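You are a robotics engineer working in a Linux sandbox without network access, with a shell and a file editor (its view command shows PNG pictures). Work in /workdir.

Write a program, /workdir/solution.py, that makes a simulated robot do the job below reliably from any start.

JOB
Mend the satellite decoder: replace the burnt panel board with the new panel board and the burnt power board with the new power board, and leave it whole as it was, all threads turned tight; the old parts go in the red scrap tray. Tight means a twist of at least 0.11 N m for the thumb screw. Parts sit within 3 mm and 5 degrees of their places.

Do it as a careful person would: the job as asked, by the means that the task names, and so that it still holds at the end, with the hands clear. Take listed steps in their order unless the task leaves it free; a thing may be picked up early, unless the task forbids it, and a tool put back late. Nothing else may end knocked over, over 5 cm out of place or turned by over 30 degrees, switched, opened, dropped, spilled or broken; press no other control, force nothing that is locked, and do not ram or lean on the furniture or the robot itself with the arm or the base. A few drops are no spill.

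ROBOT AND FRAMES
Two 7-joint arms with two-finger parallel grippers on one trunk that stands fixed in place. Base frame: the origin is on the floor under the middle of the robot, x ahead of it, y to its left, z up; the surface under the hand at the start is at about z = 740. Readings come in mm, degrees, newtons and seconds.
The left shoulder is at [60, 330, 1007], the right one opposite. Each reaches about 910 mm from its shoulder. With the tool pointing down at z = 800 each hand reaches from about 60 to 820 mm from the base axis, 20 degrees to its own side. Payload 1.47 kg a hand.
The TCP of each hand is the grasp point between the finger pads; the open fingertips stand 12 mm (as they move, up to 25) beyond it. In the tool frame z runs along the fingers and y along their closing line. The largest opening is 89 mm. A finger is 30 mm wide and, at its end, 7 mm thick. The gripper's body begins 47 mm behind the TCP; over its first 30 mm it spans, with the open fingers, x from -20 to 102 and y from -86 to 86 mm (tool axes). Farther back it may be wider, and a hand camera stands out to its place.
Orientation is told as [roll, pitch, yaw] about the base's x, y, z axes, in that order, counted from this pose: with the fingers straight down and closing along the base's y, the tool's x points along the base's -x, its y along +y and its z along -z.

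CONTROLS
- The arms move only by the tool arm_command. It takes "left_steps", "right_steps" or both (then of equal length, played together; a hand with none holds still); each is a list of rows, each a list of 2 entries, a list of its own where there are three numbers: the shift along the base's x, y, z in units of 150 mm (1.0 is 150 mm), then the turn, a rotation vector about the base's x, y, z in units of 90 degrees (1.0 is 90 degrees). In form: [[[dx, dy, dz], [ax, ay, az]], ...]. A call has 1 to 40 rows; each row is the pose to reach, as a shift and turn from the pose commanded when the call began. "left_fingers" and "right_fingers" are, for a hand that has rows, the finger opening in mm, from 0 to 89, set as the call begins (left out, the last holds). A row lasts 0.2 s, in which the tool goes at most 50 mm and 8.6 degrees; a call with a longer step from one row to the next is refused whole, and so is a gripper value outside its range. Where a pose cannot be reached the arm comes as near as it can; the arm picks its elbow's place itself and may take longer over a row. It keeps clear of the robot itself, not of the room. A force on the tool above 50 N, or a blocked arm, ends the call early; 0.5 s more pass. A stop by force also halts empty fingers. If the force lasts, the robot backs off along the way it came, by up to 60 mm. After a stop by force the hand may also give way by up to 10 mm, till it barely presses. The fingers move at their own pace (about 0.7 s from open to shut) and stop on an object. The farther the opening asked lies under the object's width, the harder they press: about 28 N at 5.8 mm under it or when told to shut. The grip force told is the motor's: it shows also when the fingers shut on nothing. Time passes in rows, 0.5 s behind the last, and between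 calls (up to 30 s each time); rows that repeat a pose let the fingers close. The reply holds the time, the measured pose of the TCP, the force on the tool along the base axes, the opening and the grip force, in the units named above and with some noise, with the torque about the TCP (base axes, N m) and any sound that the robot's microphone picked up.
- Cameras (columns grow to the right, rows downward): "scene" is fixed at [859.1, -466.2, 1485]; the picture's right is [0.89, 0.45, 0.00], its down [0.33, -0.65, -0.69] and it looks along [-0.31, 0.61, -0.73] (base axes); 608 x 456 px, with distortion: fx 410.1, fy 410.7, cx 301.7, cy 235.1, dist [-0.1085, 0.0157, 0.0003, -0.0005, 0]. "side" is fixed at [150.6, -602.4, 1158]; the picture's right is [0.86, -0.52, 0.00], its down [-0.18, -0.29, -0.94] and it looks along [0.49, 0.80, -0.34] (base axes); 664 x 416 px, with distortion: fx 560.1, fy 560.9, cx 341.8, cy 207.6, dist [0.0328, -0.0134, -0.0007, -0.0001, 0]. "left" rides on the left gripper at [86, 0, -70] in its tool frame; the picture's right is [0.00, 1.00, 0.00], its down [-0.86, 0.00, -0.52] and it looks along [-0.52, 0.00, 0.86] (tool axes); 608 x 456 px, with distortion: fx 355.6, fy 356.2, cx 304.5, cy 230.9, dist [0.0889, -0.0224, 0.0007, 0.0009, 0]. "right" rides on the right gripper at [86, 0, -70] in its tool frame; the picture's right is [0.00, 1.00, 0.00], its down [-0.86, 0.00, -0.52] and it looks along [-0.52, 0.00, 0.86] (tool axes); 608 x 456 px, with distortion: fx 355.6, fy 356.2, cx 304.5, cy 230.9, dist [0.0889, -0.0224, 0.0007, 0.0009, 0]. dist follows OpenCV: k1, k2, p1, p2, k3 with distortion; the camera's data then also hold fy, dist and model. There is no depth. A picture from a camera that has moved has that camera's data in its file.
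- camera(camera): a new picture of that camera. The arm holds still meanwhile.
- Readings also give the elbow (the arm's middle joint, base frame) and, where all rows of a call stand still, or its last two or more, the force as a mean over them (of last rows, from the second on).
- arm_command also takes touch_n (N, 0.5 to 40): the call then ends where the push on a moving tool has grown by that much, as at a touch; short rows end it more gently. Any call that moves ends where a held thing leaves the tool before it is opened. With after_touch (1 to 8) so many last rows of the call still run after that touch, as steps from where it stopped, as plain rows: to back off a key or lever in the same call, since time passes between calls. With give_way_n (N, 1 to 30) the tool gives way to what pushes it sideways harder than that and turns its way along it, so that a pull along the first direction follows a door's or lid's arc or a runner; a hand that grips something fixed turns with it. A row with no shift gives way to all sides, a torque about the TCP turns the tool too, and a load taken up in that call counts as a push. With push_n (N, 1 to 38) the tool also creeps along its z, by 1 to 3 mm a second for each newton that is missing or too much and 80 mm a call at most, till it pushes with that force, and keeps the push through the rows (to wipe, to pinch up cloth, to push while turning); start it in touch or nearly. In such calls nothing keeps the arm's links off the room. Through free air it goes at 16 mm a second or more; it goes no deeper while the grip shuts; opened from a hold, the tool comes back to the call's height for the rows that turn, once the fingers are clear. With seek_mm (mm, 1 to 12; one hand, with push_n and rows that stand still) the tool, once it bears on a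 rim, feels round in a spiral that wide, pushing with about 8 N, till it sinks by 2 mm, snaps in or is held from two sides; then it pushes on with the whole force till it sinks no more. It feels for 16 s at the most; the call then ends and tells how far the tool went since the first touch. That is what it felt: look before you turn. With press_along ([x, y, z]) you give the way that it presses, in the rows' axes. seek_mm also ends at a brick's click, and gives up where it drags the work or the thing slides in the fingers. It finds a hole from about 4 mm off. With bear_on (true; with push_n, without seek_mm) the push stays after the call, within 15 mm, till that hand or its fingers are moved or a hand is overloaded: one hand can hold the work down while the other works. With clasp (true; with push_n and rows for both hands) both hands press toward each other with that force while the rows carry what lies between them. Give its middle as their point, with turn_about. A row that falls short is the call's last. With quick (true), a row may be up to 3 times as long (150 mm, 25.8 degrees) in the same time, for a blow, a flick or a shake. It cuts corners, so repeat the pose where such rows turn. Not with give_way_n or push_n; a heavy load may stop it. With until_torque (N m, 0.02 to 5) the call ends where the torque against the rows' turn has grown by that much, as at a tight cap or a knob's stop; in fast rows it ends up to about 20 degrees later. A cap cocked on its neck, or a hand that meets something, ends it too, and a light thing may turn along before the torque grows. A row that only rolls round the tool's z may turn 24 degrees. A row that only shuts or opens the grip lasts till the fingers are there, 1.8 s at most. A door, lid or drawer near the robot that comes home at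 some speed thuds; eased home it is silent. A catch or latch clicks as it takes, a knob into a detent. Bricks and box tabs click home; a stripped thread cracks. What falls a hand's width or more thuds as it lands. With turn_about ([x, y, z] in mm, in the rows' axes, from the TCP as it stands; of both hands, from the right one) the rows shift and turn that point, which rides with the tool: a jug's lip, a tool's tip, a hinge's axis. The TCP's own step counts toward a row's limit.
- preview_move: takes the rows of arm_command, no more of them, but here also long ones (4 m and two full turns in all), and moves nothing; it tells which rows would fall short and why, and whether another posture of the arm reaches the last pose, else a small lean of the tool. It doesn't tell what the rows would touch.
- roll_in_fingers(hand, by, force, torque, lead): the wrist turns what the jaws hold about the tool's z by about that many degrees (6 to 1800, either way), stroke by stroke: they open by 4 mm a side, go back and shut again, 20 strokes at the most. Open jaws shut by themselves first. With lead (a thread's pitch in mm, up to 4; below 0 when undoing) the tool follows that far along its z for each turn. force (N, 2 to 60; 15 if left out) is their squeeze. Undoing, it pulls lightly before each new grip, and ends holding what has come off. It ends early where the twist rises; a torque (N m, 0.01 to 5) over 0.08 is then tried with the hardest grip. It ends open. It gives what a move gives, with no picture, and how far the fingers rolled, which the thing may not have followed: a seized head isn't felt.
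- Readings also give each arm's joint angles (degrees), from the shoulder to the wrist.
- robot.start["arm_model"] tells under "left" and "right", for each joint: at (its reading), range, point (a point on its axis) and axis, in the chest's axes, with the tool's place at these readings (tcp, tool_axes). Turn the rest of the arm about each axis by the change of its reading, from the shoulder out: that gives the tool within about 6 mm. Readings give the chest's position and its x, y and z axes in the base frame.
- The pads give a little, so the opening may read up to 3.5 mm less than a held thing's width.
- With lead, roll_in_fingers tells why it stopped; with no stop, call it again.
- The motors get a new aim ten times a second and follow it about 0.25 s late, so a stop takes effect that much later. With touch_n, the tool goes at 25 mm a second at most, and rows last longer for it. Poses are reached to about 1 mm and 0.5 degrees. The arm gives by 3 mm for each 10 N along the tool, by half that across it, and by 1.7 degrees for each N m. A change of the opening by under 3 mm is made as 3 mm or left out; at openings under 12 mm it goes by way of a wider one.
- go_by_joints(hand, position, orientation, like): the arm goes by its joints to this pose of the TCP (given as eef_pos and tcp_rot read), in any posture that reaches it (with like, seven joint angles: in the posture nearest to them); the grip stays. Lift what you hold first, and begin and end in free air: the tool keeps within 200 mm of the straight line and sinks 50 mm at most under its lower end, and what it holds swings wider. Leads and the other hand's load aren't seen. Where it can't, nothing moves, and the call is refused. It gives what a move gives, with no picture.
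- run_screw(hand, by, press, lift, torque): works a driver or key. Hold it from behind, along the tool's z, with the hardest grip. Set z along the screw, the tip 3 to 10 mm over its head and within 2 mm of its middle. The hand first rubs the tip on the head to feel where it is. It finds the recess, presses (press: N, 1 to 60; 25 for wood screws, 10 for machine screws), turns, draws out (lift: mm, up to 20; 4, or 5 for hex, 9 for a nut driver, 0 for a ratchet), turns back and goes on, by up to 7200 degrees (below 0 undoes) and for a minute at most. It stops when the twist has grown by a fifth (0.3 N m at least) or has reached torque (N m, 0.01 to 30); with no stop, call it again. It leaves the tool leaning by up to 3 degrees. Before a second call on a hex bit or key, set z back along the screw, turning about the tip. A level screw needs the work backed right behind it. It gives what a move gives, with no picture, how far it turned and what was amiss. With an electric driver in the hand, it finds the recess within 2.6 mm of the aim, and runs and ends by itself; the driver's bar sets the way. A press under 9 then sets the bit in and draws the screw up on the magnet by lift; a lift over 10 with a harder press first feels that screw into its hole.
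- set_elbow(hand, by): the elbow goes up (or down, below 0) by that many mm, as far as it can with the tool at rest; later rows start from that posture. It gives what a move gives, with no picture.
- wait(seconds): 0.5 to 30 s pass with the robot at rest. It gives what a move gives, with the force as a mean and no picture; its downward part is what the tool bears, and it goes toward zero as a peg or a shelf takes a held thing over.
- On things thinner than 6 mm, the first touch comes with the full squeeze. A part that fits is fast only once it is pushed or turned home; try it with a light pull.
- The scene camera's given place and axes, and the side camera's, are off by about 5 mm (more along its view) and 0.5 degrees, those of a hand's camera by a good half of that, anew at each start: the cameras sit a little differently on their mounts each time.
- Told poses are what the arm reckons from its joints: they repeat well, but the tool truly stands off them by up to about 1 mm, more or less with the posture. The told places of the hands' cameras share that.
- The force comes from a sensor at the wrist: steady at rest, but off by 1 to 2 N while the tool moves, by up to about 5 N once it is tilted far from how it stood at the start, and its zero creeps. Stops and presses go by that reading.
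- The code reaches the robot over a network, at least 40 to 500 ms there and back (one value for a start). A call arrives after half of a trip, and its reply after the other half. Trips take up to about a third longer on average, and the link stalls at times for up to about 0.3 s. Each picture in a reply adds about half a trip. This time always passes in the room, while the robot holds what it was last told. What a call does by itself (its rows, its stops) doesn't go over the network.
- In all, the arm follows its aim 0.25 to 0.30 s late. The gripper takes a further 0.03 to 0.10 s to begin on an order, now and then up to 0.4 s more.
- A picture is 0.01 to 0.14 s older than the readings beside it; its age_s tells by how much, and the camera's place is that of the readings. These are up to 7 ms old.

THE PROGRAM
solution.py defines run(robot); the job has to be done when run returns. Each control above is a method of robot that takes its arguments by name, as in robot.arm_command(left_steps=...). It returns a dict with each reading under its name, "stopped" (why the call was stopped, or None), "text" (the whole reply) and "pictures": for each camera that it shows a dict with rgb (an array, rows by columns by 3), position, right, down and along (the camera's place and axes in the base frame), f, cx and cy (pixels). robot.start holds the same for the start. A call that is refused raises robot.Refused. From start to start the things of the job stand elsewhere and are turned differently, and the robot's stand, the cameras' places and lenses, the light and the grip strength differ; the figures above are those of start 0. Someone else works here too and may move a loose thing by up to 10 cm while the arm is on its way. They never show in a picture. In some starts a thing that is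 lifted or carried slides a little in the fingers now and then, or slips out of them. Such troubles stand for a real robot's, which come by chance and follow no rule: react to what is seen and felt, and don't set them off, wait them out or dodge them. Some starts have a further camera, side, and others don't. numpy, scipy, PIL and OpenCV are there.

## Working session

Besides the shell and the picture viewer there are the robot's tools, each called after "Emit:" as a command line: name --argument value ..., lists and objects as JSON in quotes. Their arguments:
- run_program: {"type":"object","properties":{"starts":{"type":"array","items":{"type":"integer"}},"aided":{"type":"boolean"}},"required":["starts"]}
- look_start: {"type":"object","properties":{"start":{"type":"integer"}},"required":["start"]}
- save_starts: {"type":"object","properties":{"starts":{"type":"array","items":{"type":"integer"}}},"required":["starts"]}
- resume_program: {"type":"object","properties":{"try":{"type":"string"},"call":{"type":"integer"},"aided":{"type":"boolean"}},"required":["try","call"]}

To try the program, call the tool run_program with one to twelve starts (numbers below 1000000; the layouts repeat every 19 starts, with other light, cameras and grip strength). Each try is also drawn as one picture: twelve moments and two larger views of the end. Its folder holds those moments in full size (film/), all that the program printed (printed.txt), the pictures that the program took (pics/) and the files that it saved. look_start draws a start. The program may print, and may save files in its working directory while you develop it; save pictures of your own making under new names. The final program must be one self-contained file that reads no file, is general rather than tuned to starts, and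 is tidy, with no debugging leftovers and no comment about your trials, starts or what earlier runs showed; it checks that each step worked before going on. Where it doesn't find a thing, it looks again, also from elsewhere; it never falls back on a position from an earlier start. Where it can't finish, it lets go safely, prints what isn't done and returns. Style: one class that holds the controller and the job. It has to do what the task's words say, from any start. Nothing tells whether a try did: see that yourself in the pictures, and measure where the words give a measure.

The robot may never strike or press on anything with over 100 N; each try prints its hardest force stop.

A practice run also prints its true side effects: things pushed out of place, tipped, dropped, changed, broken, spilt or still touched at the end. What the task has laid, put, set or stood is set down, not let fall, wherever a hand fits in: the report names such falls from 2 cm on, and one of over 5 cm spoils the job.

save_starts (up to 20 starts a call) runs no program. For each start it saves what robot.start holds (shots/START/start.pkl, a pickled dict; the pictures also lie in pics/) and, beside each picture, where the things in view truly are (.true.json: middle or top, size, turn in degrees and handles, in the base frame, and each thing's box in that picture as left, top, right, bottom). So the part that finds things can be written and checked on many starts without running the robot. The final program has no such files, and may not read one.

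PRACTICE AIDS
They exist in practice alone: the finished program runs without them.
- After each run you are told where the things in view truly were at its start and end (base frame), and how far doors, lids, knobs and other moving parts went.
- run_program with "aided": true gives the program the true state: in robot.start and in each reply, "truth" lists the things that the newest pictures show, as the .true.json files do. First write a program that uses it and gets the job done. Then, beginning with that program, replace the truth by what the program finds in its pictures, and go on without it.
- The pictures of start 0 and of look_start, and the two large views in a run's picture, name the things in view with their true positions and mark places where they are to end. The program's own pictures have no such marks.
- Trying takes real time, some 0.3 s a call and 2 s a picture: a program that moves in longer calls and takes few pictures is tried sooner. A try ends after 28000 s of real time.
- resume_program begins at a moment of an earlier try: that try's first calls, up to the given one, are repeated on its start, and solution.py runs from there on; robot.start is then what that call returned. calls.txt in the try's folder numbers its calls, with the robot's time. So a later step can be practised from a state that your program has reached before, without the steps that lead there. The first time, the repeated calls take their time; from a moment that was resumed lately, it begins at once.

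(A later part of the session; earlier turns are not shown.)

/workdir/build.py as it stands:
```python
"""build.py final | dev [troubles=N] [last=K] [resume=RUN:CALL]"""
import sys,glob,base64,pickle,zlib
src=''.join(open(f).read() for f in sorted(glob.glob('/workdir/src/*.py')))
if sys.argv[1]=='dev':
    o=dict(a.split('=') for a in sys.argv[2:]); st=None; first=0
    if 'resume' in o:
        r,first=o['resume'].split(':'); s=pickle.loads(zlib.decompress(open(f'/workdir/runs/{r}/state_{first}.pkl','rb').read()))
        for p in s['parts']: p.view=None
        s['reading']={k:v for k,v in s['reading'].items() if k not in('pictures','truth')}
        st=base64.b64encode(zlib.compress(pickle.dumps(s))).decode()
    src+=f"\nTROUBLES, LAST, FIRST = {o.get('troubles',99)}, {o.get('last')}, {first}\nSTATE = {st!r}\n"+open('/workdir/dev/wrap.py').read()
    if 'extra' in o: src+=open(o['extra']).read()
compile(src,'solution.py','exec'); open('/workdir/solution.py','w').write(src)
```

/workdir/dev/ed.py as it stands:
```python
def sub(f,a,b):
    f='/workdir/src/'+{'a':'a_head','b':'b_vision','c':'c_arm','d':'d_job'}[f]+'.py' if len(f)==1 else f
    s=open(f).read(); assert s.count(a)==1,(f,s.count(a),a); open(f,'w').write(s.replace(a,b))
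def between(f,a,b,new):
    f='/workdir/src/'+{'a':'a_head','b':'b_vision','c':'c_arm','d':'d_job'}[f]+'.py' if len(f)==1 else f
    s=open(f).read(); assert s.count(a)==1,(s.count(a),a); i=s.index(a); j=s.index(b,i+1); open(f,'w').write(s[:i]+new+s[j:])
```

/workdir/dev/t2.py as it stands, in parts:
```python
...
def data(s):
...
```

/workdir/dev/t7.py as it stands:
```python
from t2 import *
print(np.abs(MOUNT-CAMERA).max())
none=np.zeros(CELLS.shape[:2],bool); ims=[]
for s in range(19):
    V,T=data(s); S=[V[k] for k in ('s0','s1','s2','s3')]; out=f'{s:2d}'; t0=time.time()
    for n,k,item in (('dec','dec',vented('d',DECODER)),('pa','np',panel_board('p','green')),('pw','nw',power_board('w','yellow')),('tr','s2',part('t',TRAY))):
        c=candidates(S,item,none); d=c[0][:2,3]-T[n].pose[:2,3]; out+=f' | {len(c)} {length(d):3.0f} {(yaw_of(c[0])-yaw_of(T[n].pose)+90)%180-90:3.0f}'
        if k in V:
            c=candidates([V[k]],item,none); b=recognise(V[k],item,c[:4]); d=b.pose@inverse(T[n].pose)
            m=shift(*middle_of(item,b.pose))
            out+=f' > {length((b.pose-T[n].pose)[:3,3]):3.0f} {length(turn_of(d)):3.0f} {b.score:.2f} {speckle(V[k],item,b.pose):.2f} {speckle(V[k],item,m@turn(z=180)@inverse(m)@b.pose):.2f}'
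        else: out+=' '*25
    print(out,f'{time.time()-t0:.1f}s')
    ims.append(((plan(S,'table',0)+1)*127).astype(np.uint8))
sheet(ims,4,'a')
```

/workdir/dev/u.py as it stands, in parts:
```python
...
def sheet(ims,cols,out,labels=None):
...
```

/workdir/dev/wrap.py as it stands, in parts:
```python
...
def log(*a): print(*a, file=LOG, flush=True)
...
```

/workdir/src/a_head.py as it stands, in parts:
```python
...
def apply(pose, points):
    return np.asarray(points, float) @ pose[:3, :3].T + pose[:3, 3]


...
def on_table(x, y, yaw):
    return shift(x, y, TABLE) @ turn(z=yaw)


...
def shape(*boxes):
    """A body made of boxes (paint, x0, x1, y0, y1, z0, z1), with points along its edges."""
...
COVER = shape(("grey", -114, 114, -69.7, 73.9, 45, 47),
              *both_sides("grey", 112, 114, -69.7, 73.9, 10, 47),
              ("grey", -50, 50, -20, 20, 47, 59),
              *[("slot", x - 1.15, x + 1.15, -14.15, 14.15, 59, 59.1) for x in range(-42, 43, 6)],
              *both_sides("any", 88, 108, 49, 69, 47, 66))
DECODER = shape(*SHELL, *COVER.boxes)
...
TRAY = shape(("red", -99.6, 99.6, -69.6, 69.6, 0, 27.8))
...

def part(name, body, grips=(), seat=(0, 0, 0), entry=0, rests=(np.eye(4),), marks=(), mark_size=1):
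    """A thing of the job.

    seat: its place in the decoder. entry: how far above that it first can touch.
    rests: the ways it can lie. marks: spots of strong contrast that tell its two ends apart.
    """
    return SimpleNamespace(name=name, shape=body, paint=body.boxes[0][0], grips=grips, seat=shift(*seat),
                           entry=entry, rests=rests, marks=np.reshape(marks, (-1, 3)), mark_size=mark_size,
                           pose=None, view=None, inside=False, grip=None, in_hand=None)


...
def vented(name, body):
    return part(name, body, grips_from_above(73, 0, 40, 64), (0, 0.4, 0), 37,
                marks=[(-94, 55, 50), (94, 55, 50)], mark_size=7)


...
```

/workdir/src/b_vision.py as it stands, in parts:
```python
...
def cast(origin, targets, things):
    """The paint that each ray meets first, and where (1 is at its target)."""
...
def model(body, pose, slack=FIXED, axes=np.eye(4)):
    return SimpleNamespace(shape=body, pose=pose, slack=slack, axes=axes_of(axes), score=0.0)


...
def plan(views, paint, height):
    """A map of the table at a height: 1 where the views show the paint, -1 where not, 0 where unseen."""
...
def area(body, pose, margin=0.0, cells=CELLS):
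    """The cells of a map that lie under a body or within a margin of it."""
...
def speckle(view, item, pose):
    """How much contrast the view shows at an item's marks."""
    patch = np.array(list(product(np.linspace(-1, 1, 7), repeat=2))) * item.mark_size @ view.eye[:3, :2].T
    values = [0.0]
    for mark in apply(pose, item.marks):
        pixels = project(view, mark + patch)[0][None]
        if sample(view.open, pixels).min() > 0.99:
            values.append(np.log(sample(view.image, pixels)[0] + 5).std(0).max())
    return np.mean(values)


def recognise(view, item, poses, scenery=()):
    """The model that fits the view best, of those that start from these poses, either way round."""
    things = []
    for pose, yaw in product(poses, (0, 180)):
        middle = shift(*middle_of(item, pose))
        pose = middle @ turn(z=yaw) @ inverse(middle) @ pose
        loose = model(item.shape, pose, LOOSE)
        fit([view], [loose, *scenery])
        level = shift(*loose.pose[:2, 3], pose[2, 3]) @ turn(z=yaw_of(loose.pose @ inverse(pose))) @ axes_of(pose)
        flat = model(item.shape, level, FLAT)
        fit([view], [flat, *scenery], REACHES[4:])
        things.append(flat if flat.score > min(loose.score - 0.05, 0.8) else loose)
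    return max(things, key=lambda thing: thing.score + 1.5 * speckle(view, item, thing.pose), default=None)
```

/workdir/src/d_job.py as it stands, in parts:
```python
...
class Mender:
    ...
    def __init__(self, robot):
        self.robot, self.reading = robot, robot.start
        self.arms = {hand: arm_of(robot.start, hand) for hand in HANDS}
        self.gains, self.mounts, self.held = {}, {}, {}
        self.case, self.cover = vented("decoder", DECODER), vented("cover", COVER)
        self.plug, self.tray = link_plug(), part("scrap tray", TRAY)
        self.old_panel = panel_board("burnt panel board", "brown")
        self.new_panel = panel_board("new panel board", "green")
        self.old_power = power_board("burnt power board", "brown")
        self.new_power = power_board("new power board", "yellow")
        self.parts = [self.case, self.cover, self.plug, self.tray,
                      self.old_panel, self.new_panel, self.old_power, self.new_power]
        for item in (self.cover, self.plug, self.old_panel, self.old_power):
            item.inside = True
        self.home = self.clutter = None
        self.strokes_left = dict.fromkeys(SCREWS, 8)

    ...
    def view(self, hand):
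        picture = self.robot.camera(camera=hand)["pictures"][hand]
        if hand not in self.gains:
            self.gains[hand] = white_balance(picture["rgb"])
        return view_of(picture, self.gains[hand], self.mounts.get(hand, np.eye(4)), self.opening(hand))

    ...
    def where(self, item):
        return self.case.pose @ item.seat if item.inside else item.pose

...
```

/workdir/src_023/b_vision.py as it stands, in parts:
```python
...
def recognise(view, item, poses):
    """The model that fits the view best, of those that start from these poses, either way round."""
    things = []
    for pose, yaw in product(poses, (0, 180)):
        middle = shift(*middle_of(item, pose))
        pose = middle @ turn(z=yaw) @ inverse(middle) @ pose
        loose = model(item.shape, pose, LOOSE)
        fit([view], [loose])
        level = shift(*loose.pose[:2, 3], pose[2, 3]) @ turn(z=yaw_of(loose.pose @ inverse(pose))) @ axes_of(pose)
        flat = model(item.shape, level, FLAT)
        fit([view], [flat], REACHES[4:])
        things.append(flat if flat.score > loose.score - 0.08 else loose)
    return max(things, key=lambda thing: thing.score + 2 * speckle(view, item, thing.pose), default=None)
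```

View /workdir/v/a.png

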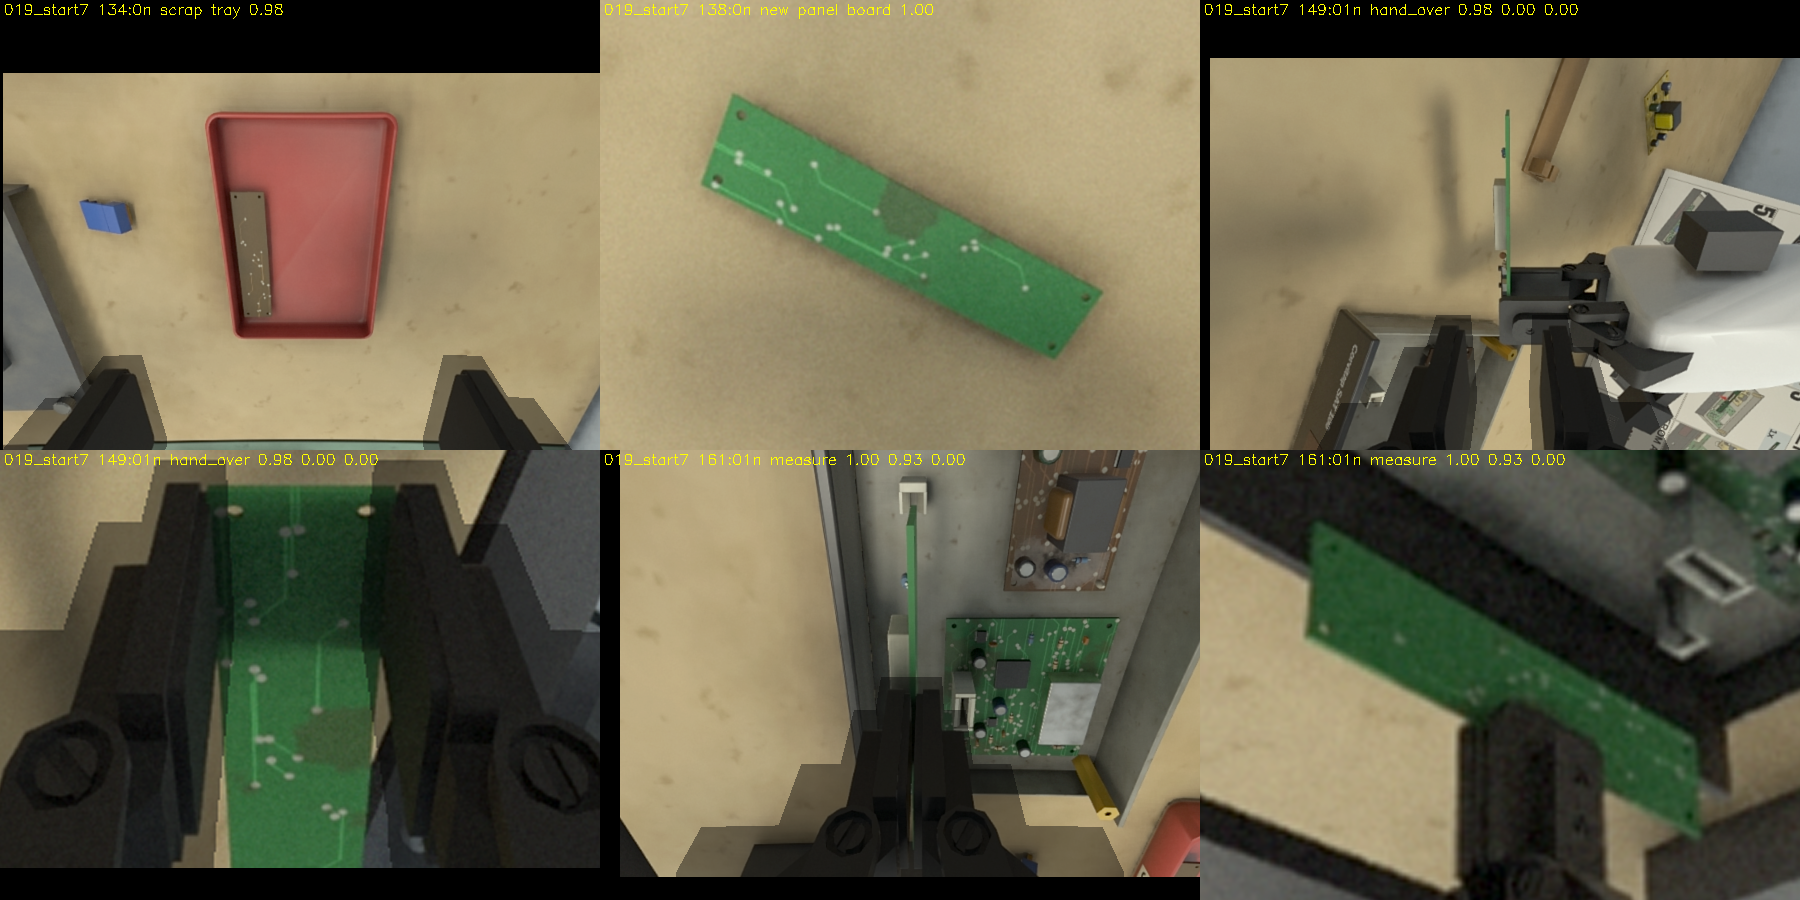

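```bash
cd /workdir && cat > /tmp/e5.py <<'E'
import sys; sys.path.insert(0,'/workdir/dev')
from ed import *
sub('b','''    values = [0.0]
    for mark in apply(pose, item.marks):
''','''    marks, values = apply(pose, item.marks), [0.0]
    for mark in marks[cast(view.eye[:3, 3], marks, [model(shape(item.shape.boxes[0]), pose)])[1] > 0.999]:
''')
sub('b',"at an item's marks.","at those of an item's marks that face it.")
sub('b','1.5 * speckle','2 * speckle')
E
python /tmp/e5.py; cd dev && python t7.py | cut -c1-200 | sed -n 4,7p; cd ..; python build.py dev troubles=6
```

```text
 2 | 3   4   0 >   4   0 0.97 0.22 0.03 | 9   6  -2 >   5   0 0.93 0.23 0.03 | 2   8   1 >   5   1 0.87 0.26 0.17 | 3   4   0 >   5 180 0.87 0.00 0.00 5.6s
 3 | 3   1   2 >   3   1 1.00 0.20 0.03 | 9   4  -3 >   3   1 1.00 0.27 0.05 | 2   3   2 >   3   0 0.92 0.43 0.13 | 3   2   0 >   3 180 0.84 0.00 0.00 5.4s
 4 | 3   4  -3 >   5   0 1.00 0.23 0.03 | 9   1  -2 >   3   0 0.84 0.23 0.05 | 2   4  -6 >   2   0 0.88 0.32 0.14 | 3   3   0 >   3 180 0.80 0.00 0.00 5.5s
 5 | 3   4   3 >   2   1 0.99 0.23 0.03 | 9   5   3 >   3   0 0.92 0.23 0.03 | 2   8   5 >   3   0 0.88 0.36 0.11 | 3   4   0 >   5 180 0.88 0.00 0.00 5.3s
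```

```bash
cd /workdir && cat > /tmp/e6.py <<'E'
import sys; sys.path.insert(0,'/workdir/dev')
from ed import *
sub('b','flat.score > min(loose.score - 0.05, 0.8)','item.level or flat.score > loose.score - 0.05')
sub('a','marks=(), mark_size=1):','marks=(), mark_size=1, level=False):')
sub('a','''tell its two ends apart.
''','''tell its two ends apart.
    level: whether it is sure to stand flat on the table.
''')
sub('a','pose=None, view=None,','level=level, pose=None, view=None,')
sub('a','mark_size=7)','mark_size=7, level=body is DECODER)')
sub('d','part("scrap tray", TRAY)','part("scrap tray", TRAY, level=True)')
E
python /tmp/e6.py; python build.py dev troubles=6
```

```text
(no output)
```

Emit:
run_program --starts '[12,14,19,20,21,22,23,24,25,26,27,28]' --aided true

```text
start 12: the program ran to its end; ended at 522 s after 257 calls; force stops 0; side effects: none; picture: runs/026_start12/film.png
truly, at the start (base frame, mm): decoder base middle [656.0, 67.0, 763.0], turned -81.0 degrees; new power board middle [724.0, 311.0, 752.0], turned -109.0 degrees; new panel board middle [630.0, 520.0, 744.0], turned 80.0 degrees; vented cover middle [657.0, 67.0, 774.0], turned -81.0 degrees; thumb screw middle [698.0, 173.0, 789.0], turned -81.0 degrees; thumb screw middle [728.0, -21.0, 789.0], turned -81.0 degrees; red scrap tray top [700.0, -210.0, 744.0], turned -90.0 degrees
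truly, at the end (base frame, mm): decoder base middle [453.0, -19.0, 763.0], turned -90.0 degrees; new power board middle [470.0, 35.0, 766.0], turned -89.0 degrees; new panel board middle [401.0, -19.0, 765.0], turned -90.0 degrees; vented cover middle [347.0, -332.0, 764.0], turned -90.0 degrees; link plug middle [418.0, -59.0, 773.0], turned -90.0 degrees; thumb screw middle [404.0, -233.0, 779.0], turned -52.0 degrees; thumb screw middle [403.0, -429.0, 779.0], turned -48.0 degrees; burnt panel board middle [651.0, -190.0, 748.0], turned -91.0 degrees; burnt power board middle [730.0, -260.0, 756.0], turned -90.0 degrees; red scrap tray top [700.0, -210.0, 744.0], turned -90.0 degrees; control board middle [440.0, -595.0, 756.0], turned -90.0 degrees
Trying to fit the new power board: the left hand has no proper hold of the new power board
Trying to fit the new power board: the new power board is not where it was
Trying to fit the new power board: the new power board is not where it was
Trying to fit the new power board: something is in the way of the fingers at the new power board
Trying to fit the new power board: the new power board is not where it was
Not done: fit the new power board; put the cover back; tighten thumb screw 1; tighten thumb screw 2; put the decoder back where it stood; draw the hands clear
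clock 522.1 calls 257

start 14: the program ran to its end; ended at 787 s after 344 calls; force stops 0; side effects: none; picture: runs/026_start14/film.png
truly, at the start (base frame, mm): decoder base middle [575.0, 34.0, 763.0], turned -76.0 degrees; new power board middle [506.0, 463.0, 752.0], turned 149.0 degrees; new panel board middle [366.0, 250.0, 744.0], turned 64.0 degrees; vented cover middle [576.0, 34.0, 774.0], turned -76.0 degrees; thumb screw middle [607.0, 143.0, 789.0], turned -76.0 degrees; thumb screw middle [655.0, -47.0, 789.0], turned -76.0 degrees; red scrap tray top [650.0, -260.0, 744.0], turned -90.0 degrees; scrap tray middle [650.0, -260.0, 754.0], turned -90.0 degrees
truly, at the end (base frame, mm): decoder base middle [575.0, 35.0, 763.0], turned -76.0 degrees; new power board middle [578.0, 92.0, 766.0], turned -76.0 degrees; new panel board middle [526.0, 22.0, 765.0], turned -76.0 degrees; vented cover middle [577.0, 35.0, 774.0], turned -76.0 degrees; thumb screw middle [607.0, 144.0, 789.0], turned -84.0 degrees; thumb screw middle [655.0, -46.0, 789.0], turned -74.0 degrees; burnt panel board middle [605.0, -281.0, 748.0], turned -91.0 degrees; burnt power board middle [679.0, -281.0, 756.0], turned -90.0 degrees; red scrap tray top [650.0, -260.0, 744.0], turned -90.0 degrees; scrap tray middle [650.0, -260.0, 754.0], turned -90.0 degrees; control board middle [390.0, -645.0, 756.0], turned -90.0 degrees
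The decoder is mended.
clock 786.7 calls 344

start 19: the program ran to its end; ended at 817 s after 336 calls; force stops 0; side effects: none; picture: runs/026_start19/film.png
truly, at the start (base frame, mm): decoder base middle [670.0, 196.0, 763.0], turned -86.0 degrees; new power board middle [433.0, 212.0, 752.0], turned 124.0 degrees; new panel board middle [549.0, 444.0, 744.0], turned 152.0 degrees; vented cover middle [670.0, 196.0, 774.0], turned -86.0 degrees; thumb screw middle [721.0, 297.0, 789.0], turned -86.0 degrees; thumb screw middle [733.0, 101.0, 789.0], turned -86.0 degrees; red scrap tray top [653.0, -124.0, 744.0], turned -168.0 degrees; scrap tray middle [653.0, -124.0, 754.0], turned -168.0 degrees
truly, at the end (base frame, mm): decoder base middle [668.0, 198.0, 763.0], turned -87.0 degrees; new power board middle [681.0, 254.0, 766.0], turned -87.0 degrees; new panel board middle [617.0, 194.0, 765.0], turned -87.0 degrees; vented cover middle [669.0, 197.0, 774.0], turned -86.0 degrees; thumb screw middle [719.0, 299.0, 789.0], turned -82.0 degrees; thumb screw middle [731.0, 103.0, 789.0], turned -80.0 degrees; burnt panel board middle [644.0, -178.0, 748.0], turned 13.0 degrees; burnt power board middle [627.0, -98.0, 756.0], turned -169.0 degrees; red scrap tray top [653.0, -124.0, 744.0], turned -168.0 degrees
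The decoder is mended.
clock 817.3 calls 336

start 20: the program ran to its end; ended at 743 s after 351 calls; force stops 0; side effects: none; picture: runs/026_start20/film.png
truly, at the start (base frame, mm): decoder base middle [468.0, 36.0, 763.0], turned -84.0 degrees; new power board middle [624.0, 410.0, 752.0], turned -3.0 degrees; new panel board middle [628.0, 250.0, 744.0], turned -86.0 degrees; vented cover middle [468.0, 36.0, 774.0], turned -84.0 degrees; thumb screw middle [514.0, 139.0, 789.0], turned -84.0 degrees; thumb screw middle [535.0, -55.0, 789.0], turned -84.0 degrees; red scrap tray top [650.0, -260.0, 744.0], turned -90.0 degrees
truly, at the end (base frame, mm): decoder base middle [449.0, -24.0, 763.0], turned -90.0 degrees; new power board middle [467.0, 30.0, 766.0], turned -90.0 degrees; new panel board middle [398.0, -25.0, 765.0], turned -90.0 degrees; vented cover middle [452.0, -24.0, 774.0], turned -90.0 degrees; thumb screw middle [493.0, -143.0, 751.0], turned 121.0 degrees; thumb screw middle [509.0, -124.0, 795.0], turned 124.0 degrees; burnt panel board middle [602.0, -241.0, 748.0], turned -90.0 degrees; burnt power board middle [680.0, -281.0, 756.0], turned -90.0 degrees; red scrap tray top [650.0, -260.0, 744.0], turned -90.0 degrees; scrap tray middle [650.0, -260.0, 754.0], turned -90.0 degrees; control board middle [390.0, -645.0, 756.0], turned -90.0 degrees
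Trying to put the cover back: the right hand has no proper hold of the cover
Trying to tighten thumb screw 1: the screw's head is not between the fingers
Trying to tighten thumb screw 1: the screw's head is not between the fingers
Trying to tighten thumb screw 1: the screw's head is not between the fingers
Trying to tighten thumb screw 1: the screw's head is not between the fingers
Trying to tighten thumb screw 1: the screw's head is not between the fingers
Not done: tighten thumb screw 1; tighten thumb screw 2; put the decoder back where it stood; draw the hands clear
clock 743.1 calls 351

start 21: the program ran to its end; ended at 751 s after 325 calls; force stops 0; side effects: none; picture: runs/026_start21/film.png
truly, at the start (base frame, mm): decoder base middle [513.0, 69.0, 763.0], turned -108.0 degrees; new power board middle [703.0, 297.0, 752.0], turned -31.0 degrees; new panel board middle [699.0, 139.0, 744.0], turned -148.0 degrees; vented cover middle [513.0, 69.0, 774.0], turned -108.0 degrees; thumb screw middle [598.0, 144.0, 789.0], turned -108.0 degrees; thumb screw middle [537.0, -42.0, 789.0], turned -108.0 degrees; red scrap tray top [650.0, -260.0, 744.0], turned -90.0 degrees; scrap tray middle [650.0, -260.0, 754.0], turned -90.0 degrees
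truly, at the end (base frame, mm): decoder base middle [511.0, 71.0, 763.0], turned -108.0 degrees; new power board middle [544.0, 119.0, 766.0], turned -108.0 degrees; new panel board middle [463.0, 87.0, 765.0], turned -108.0 degrees; vented cover middle [512.0, 71.0, 774.0], turned -108.0 degrees; thumb screw middle [596.0, 147.0, 789.0], turned -105.0 degrees; thumb screw middle [536.0, -40.0, 789.0], turned -101.0 degrees; burnt panel board middle [600.0, -281.0, 748.0], turned -91.0 degrees; burnt power board middle [681.0, -280.0, 756.0], turned -91.0 degrees; red scrap tray top [650.0, -260.0, 744.0], turned -90.0 degrees; scrap tray middle [650.0, -260.0, 754.0], turned -90.0 degrees; control board middle [390.0, -645.0, 756.0], turned -90.0 degrees
The decoder is mended.
clock 751.2 calls 325

start 22: the program ran to its end; ended at 785 s after 375 calls; force stops 0; side effects: sat cover is still touched; picture: runs/026_start22/film.png
truly, at the start (base frame, mm): decoder base middle [556.0, -96.0, 763.0], turned -20.0 degrees; new power board middle [669.0, 104.0, 752.0], turned -152.0 degrees; new panel board middle [554.0, 94.0, 744.0], turned -135.0 degrees; vented cover middle [557.0, -96.0, 774.0], turned -20.0 degrees; thumb screw middle [484.0, -9.0, 789.0], turned -20.0 degrees; thumb screw middle [668.0, -76.0, 789.0], turned -20.0 degrees; red scrap tray top [700.0, -360.0, 744.0], turned -90.0 degrees; scrap tray middle [700.0, -360.0, 754.0], turned -90.0 degrees
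truly, at the end (base frame, mm): decoder base middle [398.0, -20.0, 763.0], turned -90.0 degrees; new power board middle [415.0, 35.0, 766.0], turned -90.0 degrees; new panel board middle [347.0, -20.0, 765.0], turned -90.0 degrees; vented cover middle [399.0, -20.0, 817.0], turned -90.0 degrees; link plug middle [363.0, -59.0, 773.0], turned -90.0 degrees; thumb screw middle [455.0, 77.0, 832.0], turned -60.0 degrees; thumb screw middle [456.0, -118.0, 832.0], turned -50.0 degrees; burnt panel board middle [653.0, -340.0, 748.0], turned -91.0 degrees; burnt power board middle [731.0, -309.0, 756.0], turned -90.0 degrees; red scrap tray top [700.0, -360.0, 744.0], turned -90.0 degrees; decoder leaflet middle [842.0, 67.0, 873.0], turned -89.0 degrees
Trying to take the cover off: the right hand has no proper hold of the cover
Trying to fit the new power board: the left hand has no proper hold of the new power board
Trying to put the cover back: the part is not where it should be
Trying to put the cover back: the part is not where it should be
Trying to put the cover back: the part is not where it should be
Trying to put the cover back: the part is not where it should be
Trying to put the cover back: the part is not where it should be
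stopped
clock 783.8 calls 375

start 23: the program ran to its end; ended at 895 s after 346 calls; force stops 0; side effects: none; picture: runs/026_start23/film.png
truly, at the start (base frame, mm): decoder base middle [546.0, 47.0, 763.0], turned -111.0 degrees; new power board middle [423.0, 366.0, 752.0], turned -24.0 degrees; new panel board middle [647.0, 348.0, 744.0], turned 20.0 degrees; vented cover middle [547.0, 46.0, 774.0], turned -111.0 degrees; thumb screw middle [635.0, 118.0, 789.0], turned -111.0 degrees; thumb screw middle [565.0, -65.0, 789.0], turned -111.0 degrees; red scrap tray top [700.0, -210.0, 744.0], turned -90.0 degrees; scrap tray middle [700.0, -210.0, 754.0], turned -90.0 degrees
truly, at the end (base frame, mm): decoder base middle [547.0, 47.0, 763.0], turned -111.0 degrees; new power board middle [582.0, 92.0, 766.0], turned -111.0 degrees; new panel board middle [498.0, 65.0, 765.0], turned -111.0 degrees; vented cover middle [548.0, 47.0, 774.0], turned -111.0 degrees; thumb screw middle [635.0, 118.0, 789.0], turned -110.0 degrees; thumb screw middle [566.0, -65.0, 789.0], turned -104.0 degrees; burnt panel board middle [654.0, -190.0, 748.0], turned -90.0 degrees; burnt power board middle [731.0, -259.0, 756.0], turned -90.0 degrees; red scrap tray top [700.0, -210.0, 744.0], turned -90.0 degrees; control board middle [440.0, -595.0, 756.0], turned -90.0 degrees
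Trying to fit the new panel board: the left hand has no proper hold of the new panel board
The decoder is mended.
clock 895.0 calls 346

start 24: the program ran to its end; ended at 805 s after 334 calls; force stops 0; side effects: none; picture: runs/026_start24/film.png
truly, at the start (base frame, mm): decoder base middle [567.0, 70.0, 763.0], turned -141.0 degrees; new power board middle [337.0, 192.0, 752.0], turned -149.0 degrees; new panel board middle [636.0, 350.0, 744.0], turned 27.0 degrees; vented cover middle [568.0, 70.0, 774.0], turned -141.0 degrees; thumb screw middle [680.0, 88.0, 789.0], turned -141.0 degrees; thumb screw middle [528.0, -36.0, 789.0], turned -141.0 degrees; red scrap tray top [650.0, -260.0, 744.0], turned -90.0 degrees
truly, at the end (base frame, mm): decoder base middle [569.0, 71.0, 763.0], turned -141.0 degrees; new power board middle [622.0, 93.0, 766.0], turned -141.0 degrees; new panel board middle [537.0, 112.0, 765.0], turned -141.0 degrees; vented cover middle [568.0, 71.0, 774.0], turned -141.0 degrees; thumb screw middle [681.0, 88.0, 789.0], turned -139.0 degrees; thumb screw middle [529.0, -35.0, 789.0], turned -124.0 degrees; burnt panel board middle [605.0, -242.0, 748.0], turned -90.0 degrees; burnt power board middle [680.0, -240.0, 756.0], turned -91.0 degrees; red scrap tray top [650.0, -260.0, 744.0], turned -90.0 degrees; scrap tray middle [650.0, -260.0, 754.0], turned -90.0 degrees; control board middle [390.0, -645.0, 756.0], turned -90.0 degrees
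The decoder is mended.
clock 804.5 calls 334

start 25: the program ran to its end; ended at 797 s after 352 calls; force stops 0; side effects: none; picture: runs/026_start25/film.png
truly, at the start (base frame, mm): decoder base middle [638.0, -5.0, 763.0], turned -77.0 degrees; new power board middle [419.0, 126.0, 752.0], turned 32.0 degrees; new panel board middle [613.0, 257.0, 744.0], turned 57.0 degrees; vented cover middle [638.0, -5.0, 774.0], turned -77.0 degrees; thumb screw middle [671.0, 104.0, 789.0], turned -77.0 degrees; thumb screw middle [716.0, -87.0, 789.0], turned -77.0 degrees; red scrap tray top [650.0, -260.0, 744.0], turned -90.0 degrees; scrap tray middle [650.0, -260.0, 754.0], turned -90.0 degrees
truly, at the end (base frame, mm): decoder base middle [452.0, -72.0, 763.0], turned -90.0 degrees; new power board middle [469.0, -18.0, 766.0], turned -90.0 degrees; new panel board middle [401.0, -72.0, 765.0], turned -91.0 degrees; vented cover middle [453.0, -72.0, 773.0], turned -90.0 degrees; thumb screw middle [424.0, -242.0, 751.0], turned -132.0 degrees; thumb screw middle [440.0, -132.0, 792.0], turned 142.0 degrees; burnt panel board middle [602.0, -241.0, 748.0], turned -91.0 degrees; burnt power board middle [681.0, -241.0, 756.0], turned -90.0 degrees; red scrap tray top [650.0, -260.0, 744.0], turned -90.0 degrees; scrap tray middle [650.0, -260.0, 754.0], turned -90.0 degrees; control board middle [390.0, -645.0, 756.0], turned -90.0 degrees
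Trying to put the cover back: stopped in row 5 (right hand): the held thing left the tool; the commanded pose is now the measured one
Trying to tighten thumb screw 1: the screw's head is not between the fingers
Trying to tighten thumb screw 1: the screw's head is not between the fingers
Trying to tighten thumb screw 1: the screw's head is not between the fingers
Trying to tighten thumb screw 1: the screw's head is not between the fingers
Trying to tighten thumb screw 1: the screw's head is not between the fingers
Not done: tighten thumb screw 1; tighten thumb screw 2; put the decoder back where it stood; draw the hands clear
clock 796.8 calls 352

start 26: the program ran to its end; ended at 758 s after 320 calls; force stops 0; side effects: none; picture: runs/026_start26/film.png
truly, at the start (base frame, mm): decoder base middle [576.0, 82.0, 763.0], turned -94.0 degrees; new power board middle [662.0, 350.0, 752.0], turned -29.0 degrees; new panel board middle [313.0, 255.0, 744.0], turned -28.0 degrees; vented cover middle [577.0, 82.0, 774.0], turned -94.0 degrees; thumb screw middle [640.0, 176.0, 789.0], turned -94.0 degrees; thumb screw middle [627.0, -19.0, 789.0], turned -94.0 degrees; red scrap tray top [650.0, -260.0, 744.0], turned -90.0 degrees; scrap tray middle [650.0, -260.0, 754.0], turned -90.0 degrees
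truly, at the end (base frame, mm): decoder base middle [577.0, 83.0, 763.0], turned -94.0 degrees; new power board middle [597.0, 137.0, 766.0], turned -93.0 degrees; new panel board middle [526.0, 86.0, 765.0], turned -94.0 degrees; vented cover middle [578.0, 83.0, 774.0], turned -94.0 degrees; thumb screw middle [640.0, 177.0, 789.0], turned -91.0 degrees; thumb screw middle [628.0, -18.0, 789.0], turned -84.0 degrees; burnt panel board middle [604.0, -242.0, 748.0], turned -91.0 degrees; burnt power board middle [681.0, -241.0, 756.0], turned -90.0 degrees; red scrap tray top [650.0, -260.0, 744.0], turned -90.0 degrees; scrap tray middle [650.0, -260.0, 754.0], turned -90.0 degrees; control board middle [390.0, -645.0, 756.0], turned -90.0 degrees
The decoder is mended.
clock 758.2 calls 320

start 27: the program ran to its end; ended at 753 s after 328 calls; force stops 0; side effects: none; picture: runs/026_start27/film.png
truly, at the start (base frame, mm): decoder base middle [621.0, 140.0, 763.0], turned -124.0 degrees; new power board middle [423.0, 183.0, 752.0], turned 113.0 degrees; new panel board middle [679.0, 433.0, 744.0], turned 68.0 degrees; vented cover middle [622.0, 140.0, 774.0], turned -124.0 degrees; thumb screw middle [724.0, 190.0, 789.0], turned -124.0 degrees; thumb screw middle [615.0, 27.0, 789.0], turned -124.0 degrees; red scrap tray top [650.0, -210.0, 744.0], turned -90.0 degrees; scrap tray middle [650.0, -210.0, 754.0], turned -90.0 degrees
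truly, at the end (base frame, mm): decoder base middle [621.0, 141.0, 763.0], turned -124.0 degrees; new power board middle [666.0, 178.0, 766.0], turned -123.0 degrees; new panel board middle [579.0, 170.0, 765.0], turned -123.0 degrees; vented cover middle [622.0, 140.0, 774.0], turned -123.0 degrees; thumb screw middle [723.0, 191.0, 789.0], turned -119.0 degrees; thumb screw middle [615.0, 28.0, 789.0], turned -118.0 degrees; burnt panel board middle [603.0, -232.0, 748.0], turned -90.0 degrees; burnt power board middle [681.0, -261.0, 756.0], turned -90.0 degrees; red scrap tray top [650.0, -210.0, 744.0], turned -90.0 degrees; control board middle [390.0, -595.0, 756.0], turned -90.0 degrees; scrap tray middle [650.0, -210.0, 754.0], turned -90.0 degrees; fence unit panel middle [565.0, -650.0, 766.0], turned -90.0 degrees
The decoder is mended.
clock 753.3 calls 328

start 28: the program ran to its end; ended at 770 s after 319 calls; force stops 0; side effects: none; picture: runs/026_start28/film.png
truly, at the start (base frame, mm): decoder base middle [515.0, -5.0, 763.0], turned -76.0 degrees; new power board middle [507.0, 449.0, 752.0], turned 38.0 degrees; new panel board middle [444.0, 244.0, 745.0], turned -25.0 degrees; vented cover middle [515.0, -5.0, 774.0], turned -76.0 degrees; thumb screw middle [547.0, 103.0, 789.0], turned -76.0 degrees; thumb screw middle [594.0, -87.0, 789.0], turned -76.0 degrees; red scrap tray top [650.0, -310.0, 744.0], turned -90.0 degrees; scrap tray middle [650.0, -310.0, 754.0], turned -90.0 degrees; decoder leaflet middle [830.0, 42.0, 873.0], turned -90.0 degrees
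truly, at the end (base frame, mm): decoder base middle [513.0, -7.0, 763.0], turned -77.0 degrees; new power board middle [517.0, 51.0, 766.0], turned -77.0 degrees; new panel board middle [463.0, -18.0, 765.0], turned -77.0 degrees; vented cover middle [514.0, -6.0, 774.0], turned -77.0 degrees; thumb screw middle [546.0, 102.0, 789.0], turned -77.0 degrees; thumb screw middle [591.0, -89.0, 789.0], turned -74.0 degrees; burnt panel board middle [600.0, -331.0, 748.0], turned -91.0 degrees; burnt power board middle [681.0, -291.0, 756.0], turned -90.0 degrees; red scrap tray top [650.0, -310.0, 744.0], turned -90.0 degrees; scrap tray middle [650.0, -310.0, 754.0], turned -90.0 degrees
The decoder is mended.
clock 770.2 calls 319
```

```bash
cd /workdir; cat > dev/slips <<'E'
#!/bin/bash
for f in "$@"; do for l in /workdir/runs/$f*/log.txt; do grep -q "held thing left" $l || continue; echo "== $(echo $l | cut -d/ -f4)"; awk '/^=====/{step=$0} /held thing left/{print step; print prev; print; n=4; next} n>0 && /^ +T/{print; next} /^[0-9]+ t/{prev=$0; n=0}' $l | sed -E 's/[a-z_]+>([a-z_]+>[a-z_]+ )/\1/; s/\.0([,)])/\1/g; s/  +/ /g; s/ F .* q [-0-9]+ [-0-9]+//; s/\((left|right) hand\).*measured one//' | cut -c1-150; done; done
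E
chmod +x dev/slips; dev/slips 018 019 026
```

```text
== 018_start2
===== fit the new panel board 137
147 t404 lift>move l 661.3 115.1 829.0 | 0 0 32 
148 t406 hand_over>carry l 608.7 121.2 828.1 | 12 0 54 stopped in row 4 
 T new panel board [(667, 137, 744, -139, 90)]
== 019_start2
===== take the cover off 41
92 t285 carry>move r 447.8 -20.4 862.3 | 0 0 -90 
93 t288 take_cover_off>carry r 367.2 -262.1 862.3 | 0 0 -90 stopped in row 12  heard: thud
 T vented cover [(387, -227, 788, -93, 12)]
 T thumb screw [(548, -250, 753, 108, 166), (537, -402, 748, 159, 90)]
== 026_start12
===== fit the new power board 209
218 t461 carry>move l 723.8 310.7 814.1 | 0 0 161 
219 t466 seat>carry l 470.3 36.3 836.8 | 0 0 -180 stopped in row 19 
 T new power board [(470, 35, 766, -89, 5)]
== 026_start20
===== put the cover back 233
244 t524 carry>move r 345.4 -331.2 837.9 | 0 0 -90 
245 t525 seat>carry r 380.0 -228.1 862.5 | 0 0 -90 stopped in row 6 
 T vented cover [(373, -257, 764, -90, 0)]
 T thumb screw [(458, -145, 752, 79, 33), (398, -319, 784, 120, 90)]
== 026_start22
===== take the cover off 41
91 t248 carry>move r 397.4 -19.0 861.7 | 0 0 -90 
92 t252 take_cover_off>carry r 345.2 -330.0 839.0 | 0 0 -90 stopped in row 16 
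 T vented cover [(353, -314, 764, -90, 0)]
 T thumb screw [(410, -217, 779, -61, 0), (409, -413, 779, -50, 0)]
 T control board [(440, -745, 756, -90, 0)]
===== fit the new power board 232
241 t517 carry>move l 669.2 102.9 813.9 | 0 0 118 
242 t519 seat>carry l 545.1 72.4 820.3 | 0 0 148 stopped in row 7 
 T new power board [(579, 77, 752, -128, 0)]
== 026_start25
===== put the cover back 250
260 t591 take_hold>set_fingers r 346.1 -329.9 804.3 | 0 0 -90 
261 t593 carry>move r 346.9 -330.1 862.4 | 0 0 -90 stopped in row 5 
 T vented cover [(335, -334, 764, -88, 0)]
 T thumb screw [(424, -242, 751, -132, 180), (373, -430, 784, 143, 90)]
===== put the cover back 250
260 t591 take_hold>set_fingers r 346.1 -329.9 804.3 | 0 0 -90 
!!!!! 261 RuntimeError('stopped in row 5 ')
```

```bash
cd /workdir/dev && cat > t22.py <<'E'
from t2 import *
ims=[]; M={}
for s in range(19):
    V,T=data(s); S=[V[k] for k in ('s0','s1','s2','s3')]
    cl=np.max([plan([v],'table',0) for v in S],0)<=0; M[s]=(cl,{k:t.pose for k,t in T.items()})
    im=np.repeat(np.where(cl,60,255)[...,None],3,2).astype(np.uint8)
    im[area(DECODER,T['dec'].pose)]=(220,220,220); im[area(TRAY,T['tr'].pose)]=(60,60,220)
    for P,c in ((on_table(450,-20,-90),(255,0,0)),(on_table(610,-20,-90),(0,160,0))):
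        im[area(COVER,P,3)&~area(COVER,P,0)]=c
    ims.append(im[::-1,::-1][:,40:])
pickle.dump(M,open('maps.pkl','wb'))
sheet(ims,5,'a',[str(s) for s in range(19)])
E
python t22.py
```

```text
(no output)
```

View /workdir/v/a.png

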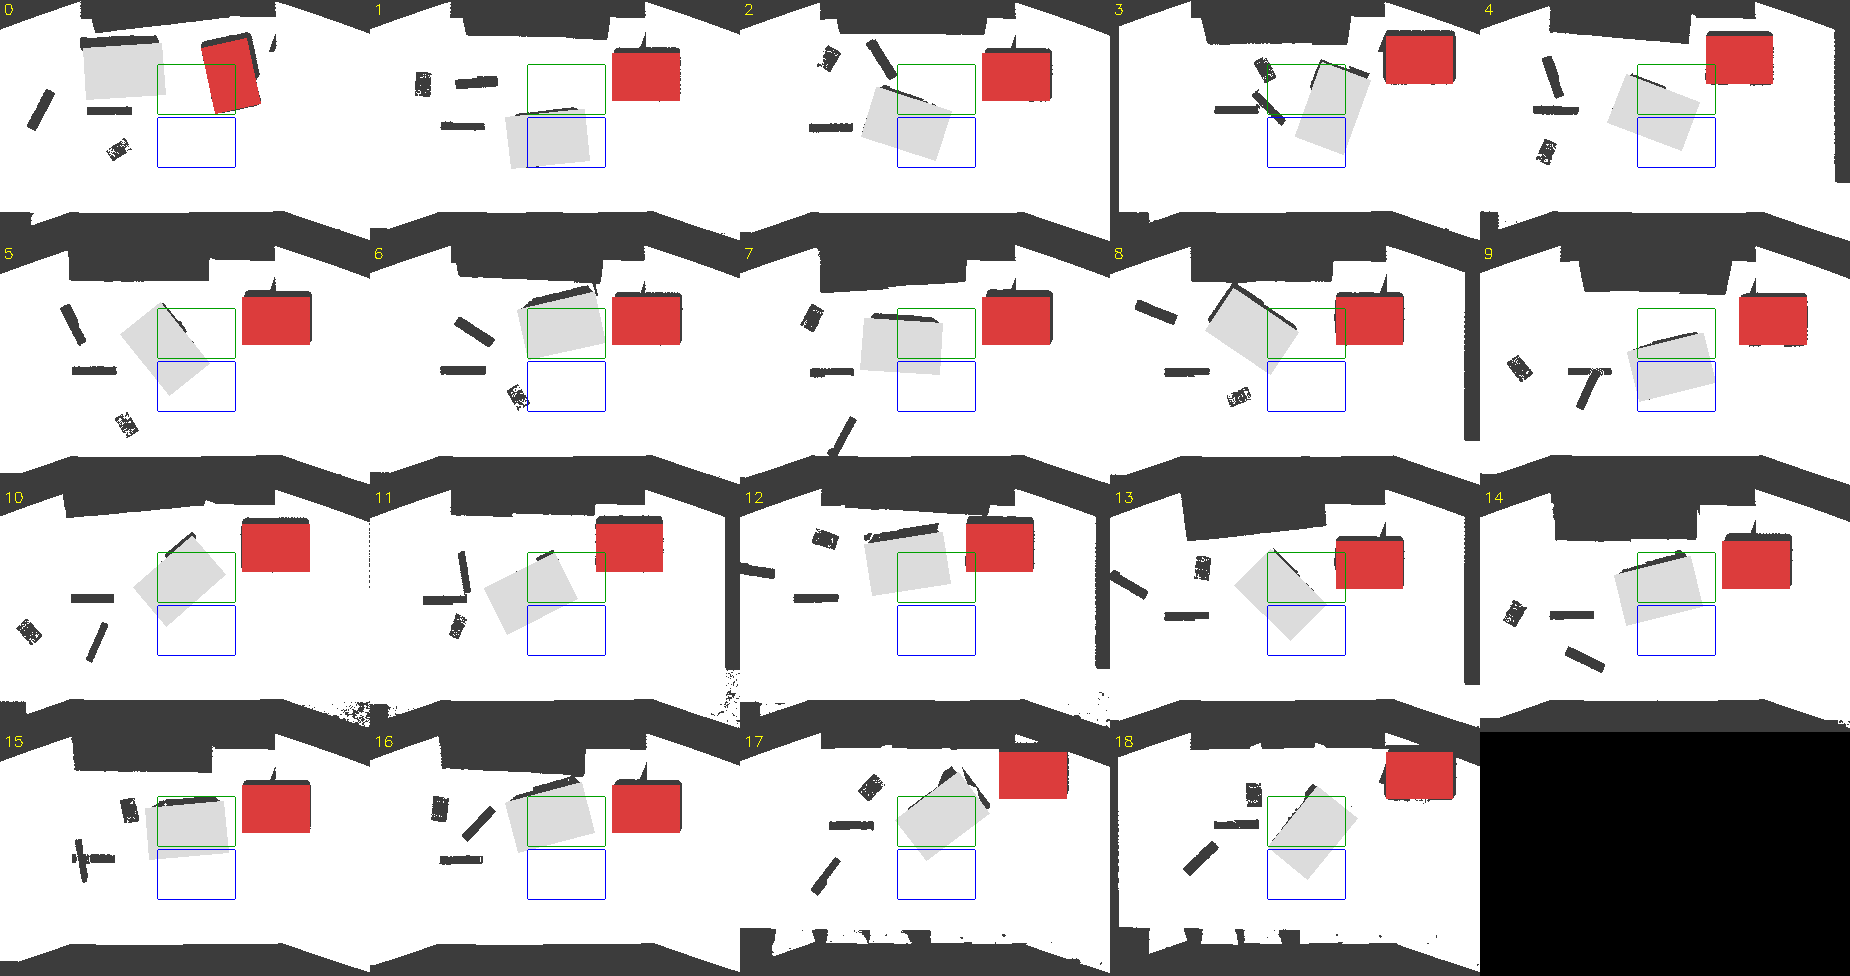

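```bash
cd /workdir && W=135 dev/lg 026_start12 219 257 "T (new pa|burnt|link|thumb|ven|red|scrap|dec|con)|swing|set_fingers|rise|draw the" | cut -c1-135; W=135 dev/lg 026_start22 268 290 "T (new|burnt|link|thumb|red|scrap|dec|con)|swing|set_fingers|rise|draw the"
```

```text
219 t466 seat>carry l 470.3 36.3 836.8 | 0 0 -180 F 1.1 -0.6 -0.4 Tz 0.01 w 0.0 22 q 4 37 stopped in row 19 (left hand): the held thing
 T new power board [(470, 35, 766, -89, 5)]
!!!!! 219 RuntimeError('the left hand has no proper hold of the new power board')
===== fit the new power board 223
 recognise new power board 4 0.82 0.31 [475.1 40.3 740.2] yaw -89.2 tilt [0.2 0.2]
 fit confirm 0.59 [466.7 35.6 740.2] yaw -77.2 tilt [0.2 0.2] moved [ 4.6 -8.4 0.1] [-0. 0. 12.]
 fit confirm 0.00 [451.8 -18.5 739.8] yaw -90.1 tilt [0.1 0.1] moved [0. 0. 0.] [ 0. -0. -0.]
!!!!! 228 RuntimeError('the new power board is not where it was')
===== fit the new power board 231
 recognise new power board 4 0.80 0.35 [474.6 39.7 740. ] yaw -83.2 tilt [-0. 0.]
 fit confirm 0.57 [476.8 32.6 740. ] yaw -89.7 tilt [-0. 0.] moved [7.3 1.4 0. ] [ 0. 0. -6.5]
 fit confirm 0.00 [451.8 -18.5 739.8] yaw -90.1 tilt [0.1 0.1] moved [0. 0. 0.] [ 0. -0. -0.]
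!!!!! 235 RuntimeError('the new power board is not where it was')
===== fit the new power board 238
 recognise new power board 4 0.93 0.27 [475.4 39.9 740. ] yaw -92.3 tilt [-0. 0.]
 fit confirm 0.71 [469.2 33.7 740. ] yaw -92.9 tilt [0. 0.] moved [ 6.4 -6. -0. ] [ 0. 0. -0.6]
 fit confirm 0.00 [451.8 -18.5 739.8] yaw -90.1 tilt [0.1 0.1] moved [0. 0. 0.] [ 0. -0. -0.]
243 t503 pick>move l 469.1 33.5 810.5 | 0 0 -2 F 1.2 -0.4 -0.4 Tz 0.01 w 35.7 0 q 4 -145 
244 t505 pick>feel l 469.1 33.7 793.2 | 0 0 -3 F 1.2 0.0 0.3 Tz 0.0 w 36.0 0 q 4 -145 TOUCH
!!!!! 244 RuntimeError('something is in the way of the fingers at the new power board')
246 t508 clear_hands>move l 468.8 33.4 853.2 | 0 0 -3 F 1.1 -0.5 -0.6 Tz 0.0 w 49.9 0 q 5 -146 
===== fit the new power board 249
 recognise new power board 4 0.86 0.29 [475.8 40.5 740. ] yaw -91.4 tilt [-0. 0.]
 fit confirm 0.43 [471. 39.4 740. ] yaw -92.4 tilt [0. 0.] moved [ 1.2 -4.8 -0. ] [ 0. 0. -1.]
 fit confirm 0.00 [451.8 -18.5 739.8] yaw -90.1 tilt [0.1 0.1] moved [0. 0. 0.] [ 0. -0. -0.]
!!!!! 254 RuntimeError('the new power board is not where it was')
 fit measure 0.99 [415.3 33.7 755.8] yaw -89.9 tilt [0.2 0.1] moved [-0. -0. 0.3] [0.2 0. 0.3]
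 fit measure 0.95 [396.7 -21.4 740.1] yaw -90.1 tilt [0. 0.1] moved [ 0.1 -0.3 -0.1] [-0. 0.1 0.1]
 rel [-55.1 18.5 15.5] yaw 0.2 tilt [ 0.2 -0. ]
===== put the cover back 269
 recognise cover 4 0.98 0.32 [ 346.8 -329.6 730.5] yaw -89.9 tilt [0.1 0.2]
 recognise decoder 4 0.97 0.32 [396.8 -19.3 740. ] yaw -90.1 tilt [-0. 0.]
 fit confirm 1.00 [ 346.3 -329.5 730.3] yaw -90.0 tilt [0. 0.2] moved [-0.1 -0.6 -0.2] [-0.1 -0. -0.2]
 fit confirm 0.00 [396.8 -19.3 740. ] yaw -90.1 tilt [-0. 0.] moved [0. 0. 0.] [-0. 0. -0.]
277 t581 pick>move r 346.5 -329.0 835.4 | 0 0 -90 F 0.4 0.1 -0.4 Tz 0.01 w 64.0 0 q -2 -89 
278 t583 pick>feel r 346.1 -329.7 803.7 | 0 0 -90 F 0.5 -0.1 -0.3 Tz 0.0 w 64.0 0 q -2 -89 
 T vented cover [(348, -330, 765, -90, 0)]
280 t587 carry>move r 345.8 -330.0 837.7 | 0 0 -90 F 0.3 0.0 -3.0 Tz 0.0 w 39.9 28 q -2 -89 
 T vented cover [(347, -331, 799, -90, 0)]
281 t591 seat>carry r 397.5 -19.5 860.7 | 0 0 -90 F 0.6 0.1 -2.7 Tz 0.0 w 39.9 28 q 23 -45 
 T vented cover [(399, -20, 821, -90, 0)]
 fit measure 0.60 [397.7 -19.5 787. ] yaw -90.1 tilt [ 0.2 -0.1] moved [ 0.4 0.1 -0.7] [ 0.1 -0.3 -0.1]
 fit measure 0.94 [396.9 -19.4 740. ] yaw -90.1 tilt [-0. -0.] moved [0.1 0.1 0. ] [-0. -0. 0.]
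 rel [ 0.1 0.7 47. ] yaw 0.0 tilt [ 0.2 -0.1]
!!!!! 285 RuntimeError('the part is not where it should be')
288 t607 clear_hands>carry r 398.4 -285.0 838.0 | 0 0 -90 F 0.6 -0.1 -2.9 Tz 0.0 w 39.9 28 q 3 -82 
 T vented cover [(400, -286, 799, -90, 0)]
289 t610 set_down>lower r 399.6 -284.9 803.6 | 0 0 -90 F 0.4 0.0 -2.9 Tz 0.0 w 39.9 28 q 3 -83 TOUCH
 T vented cover [(401, -285, 765, -90, 0)]
 T vented cover [(401, -285, 764, -90, 0)]
```

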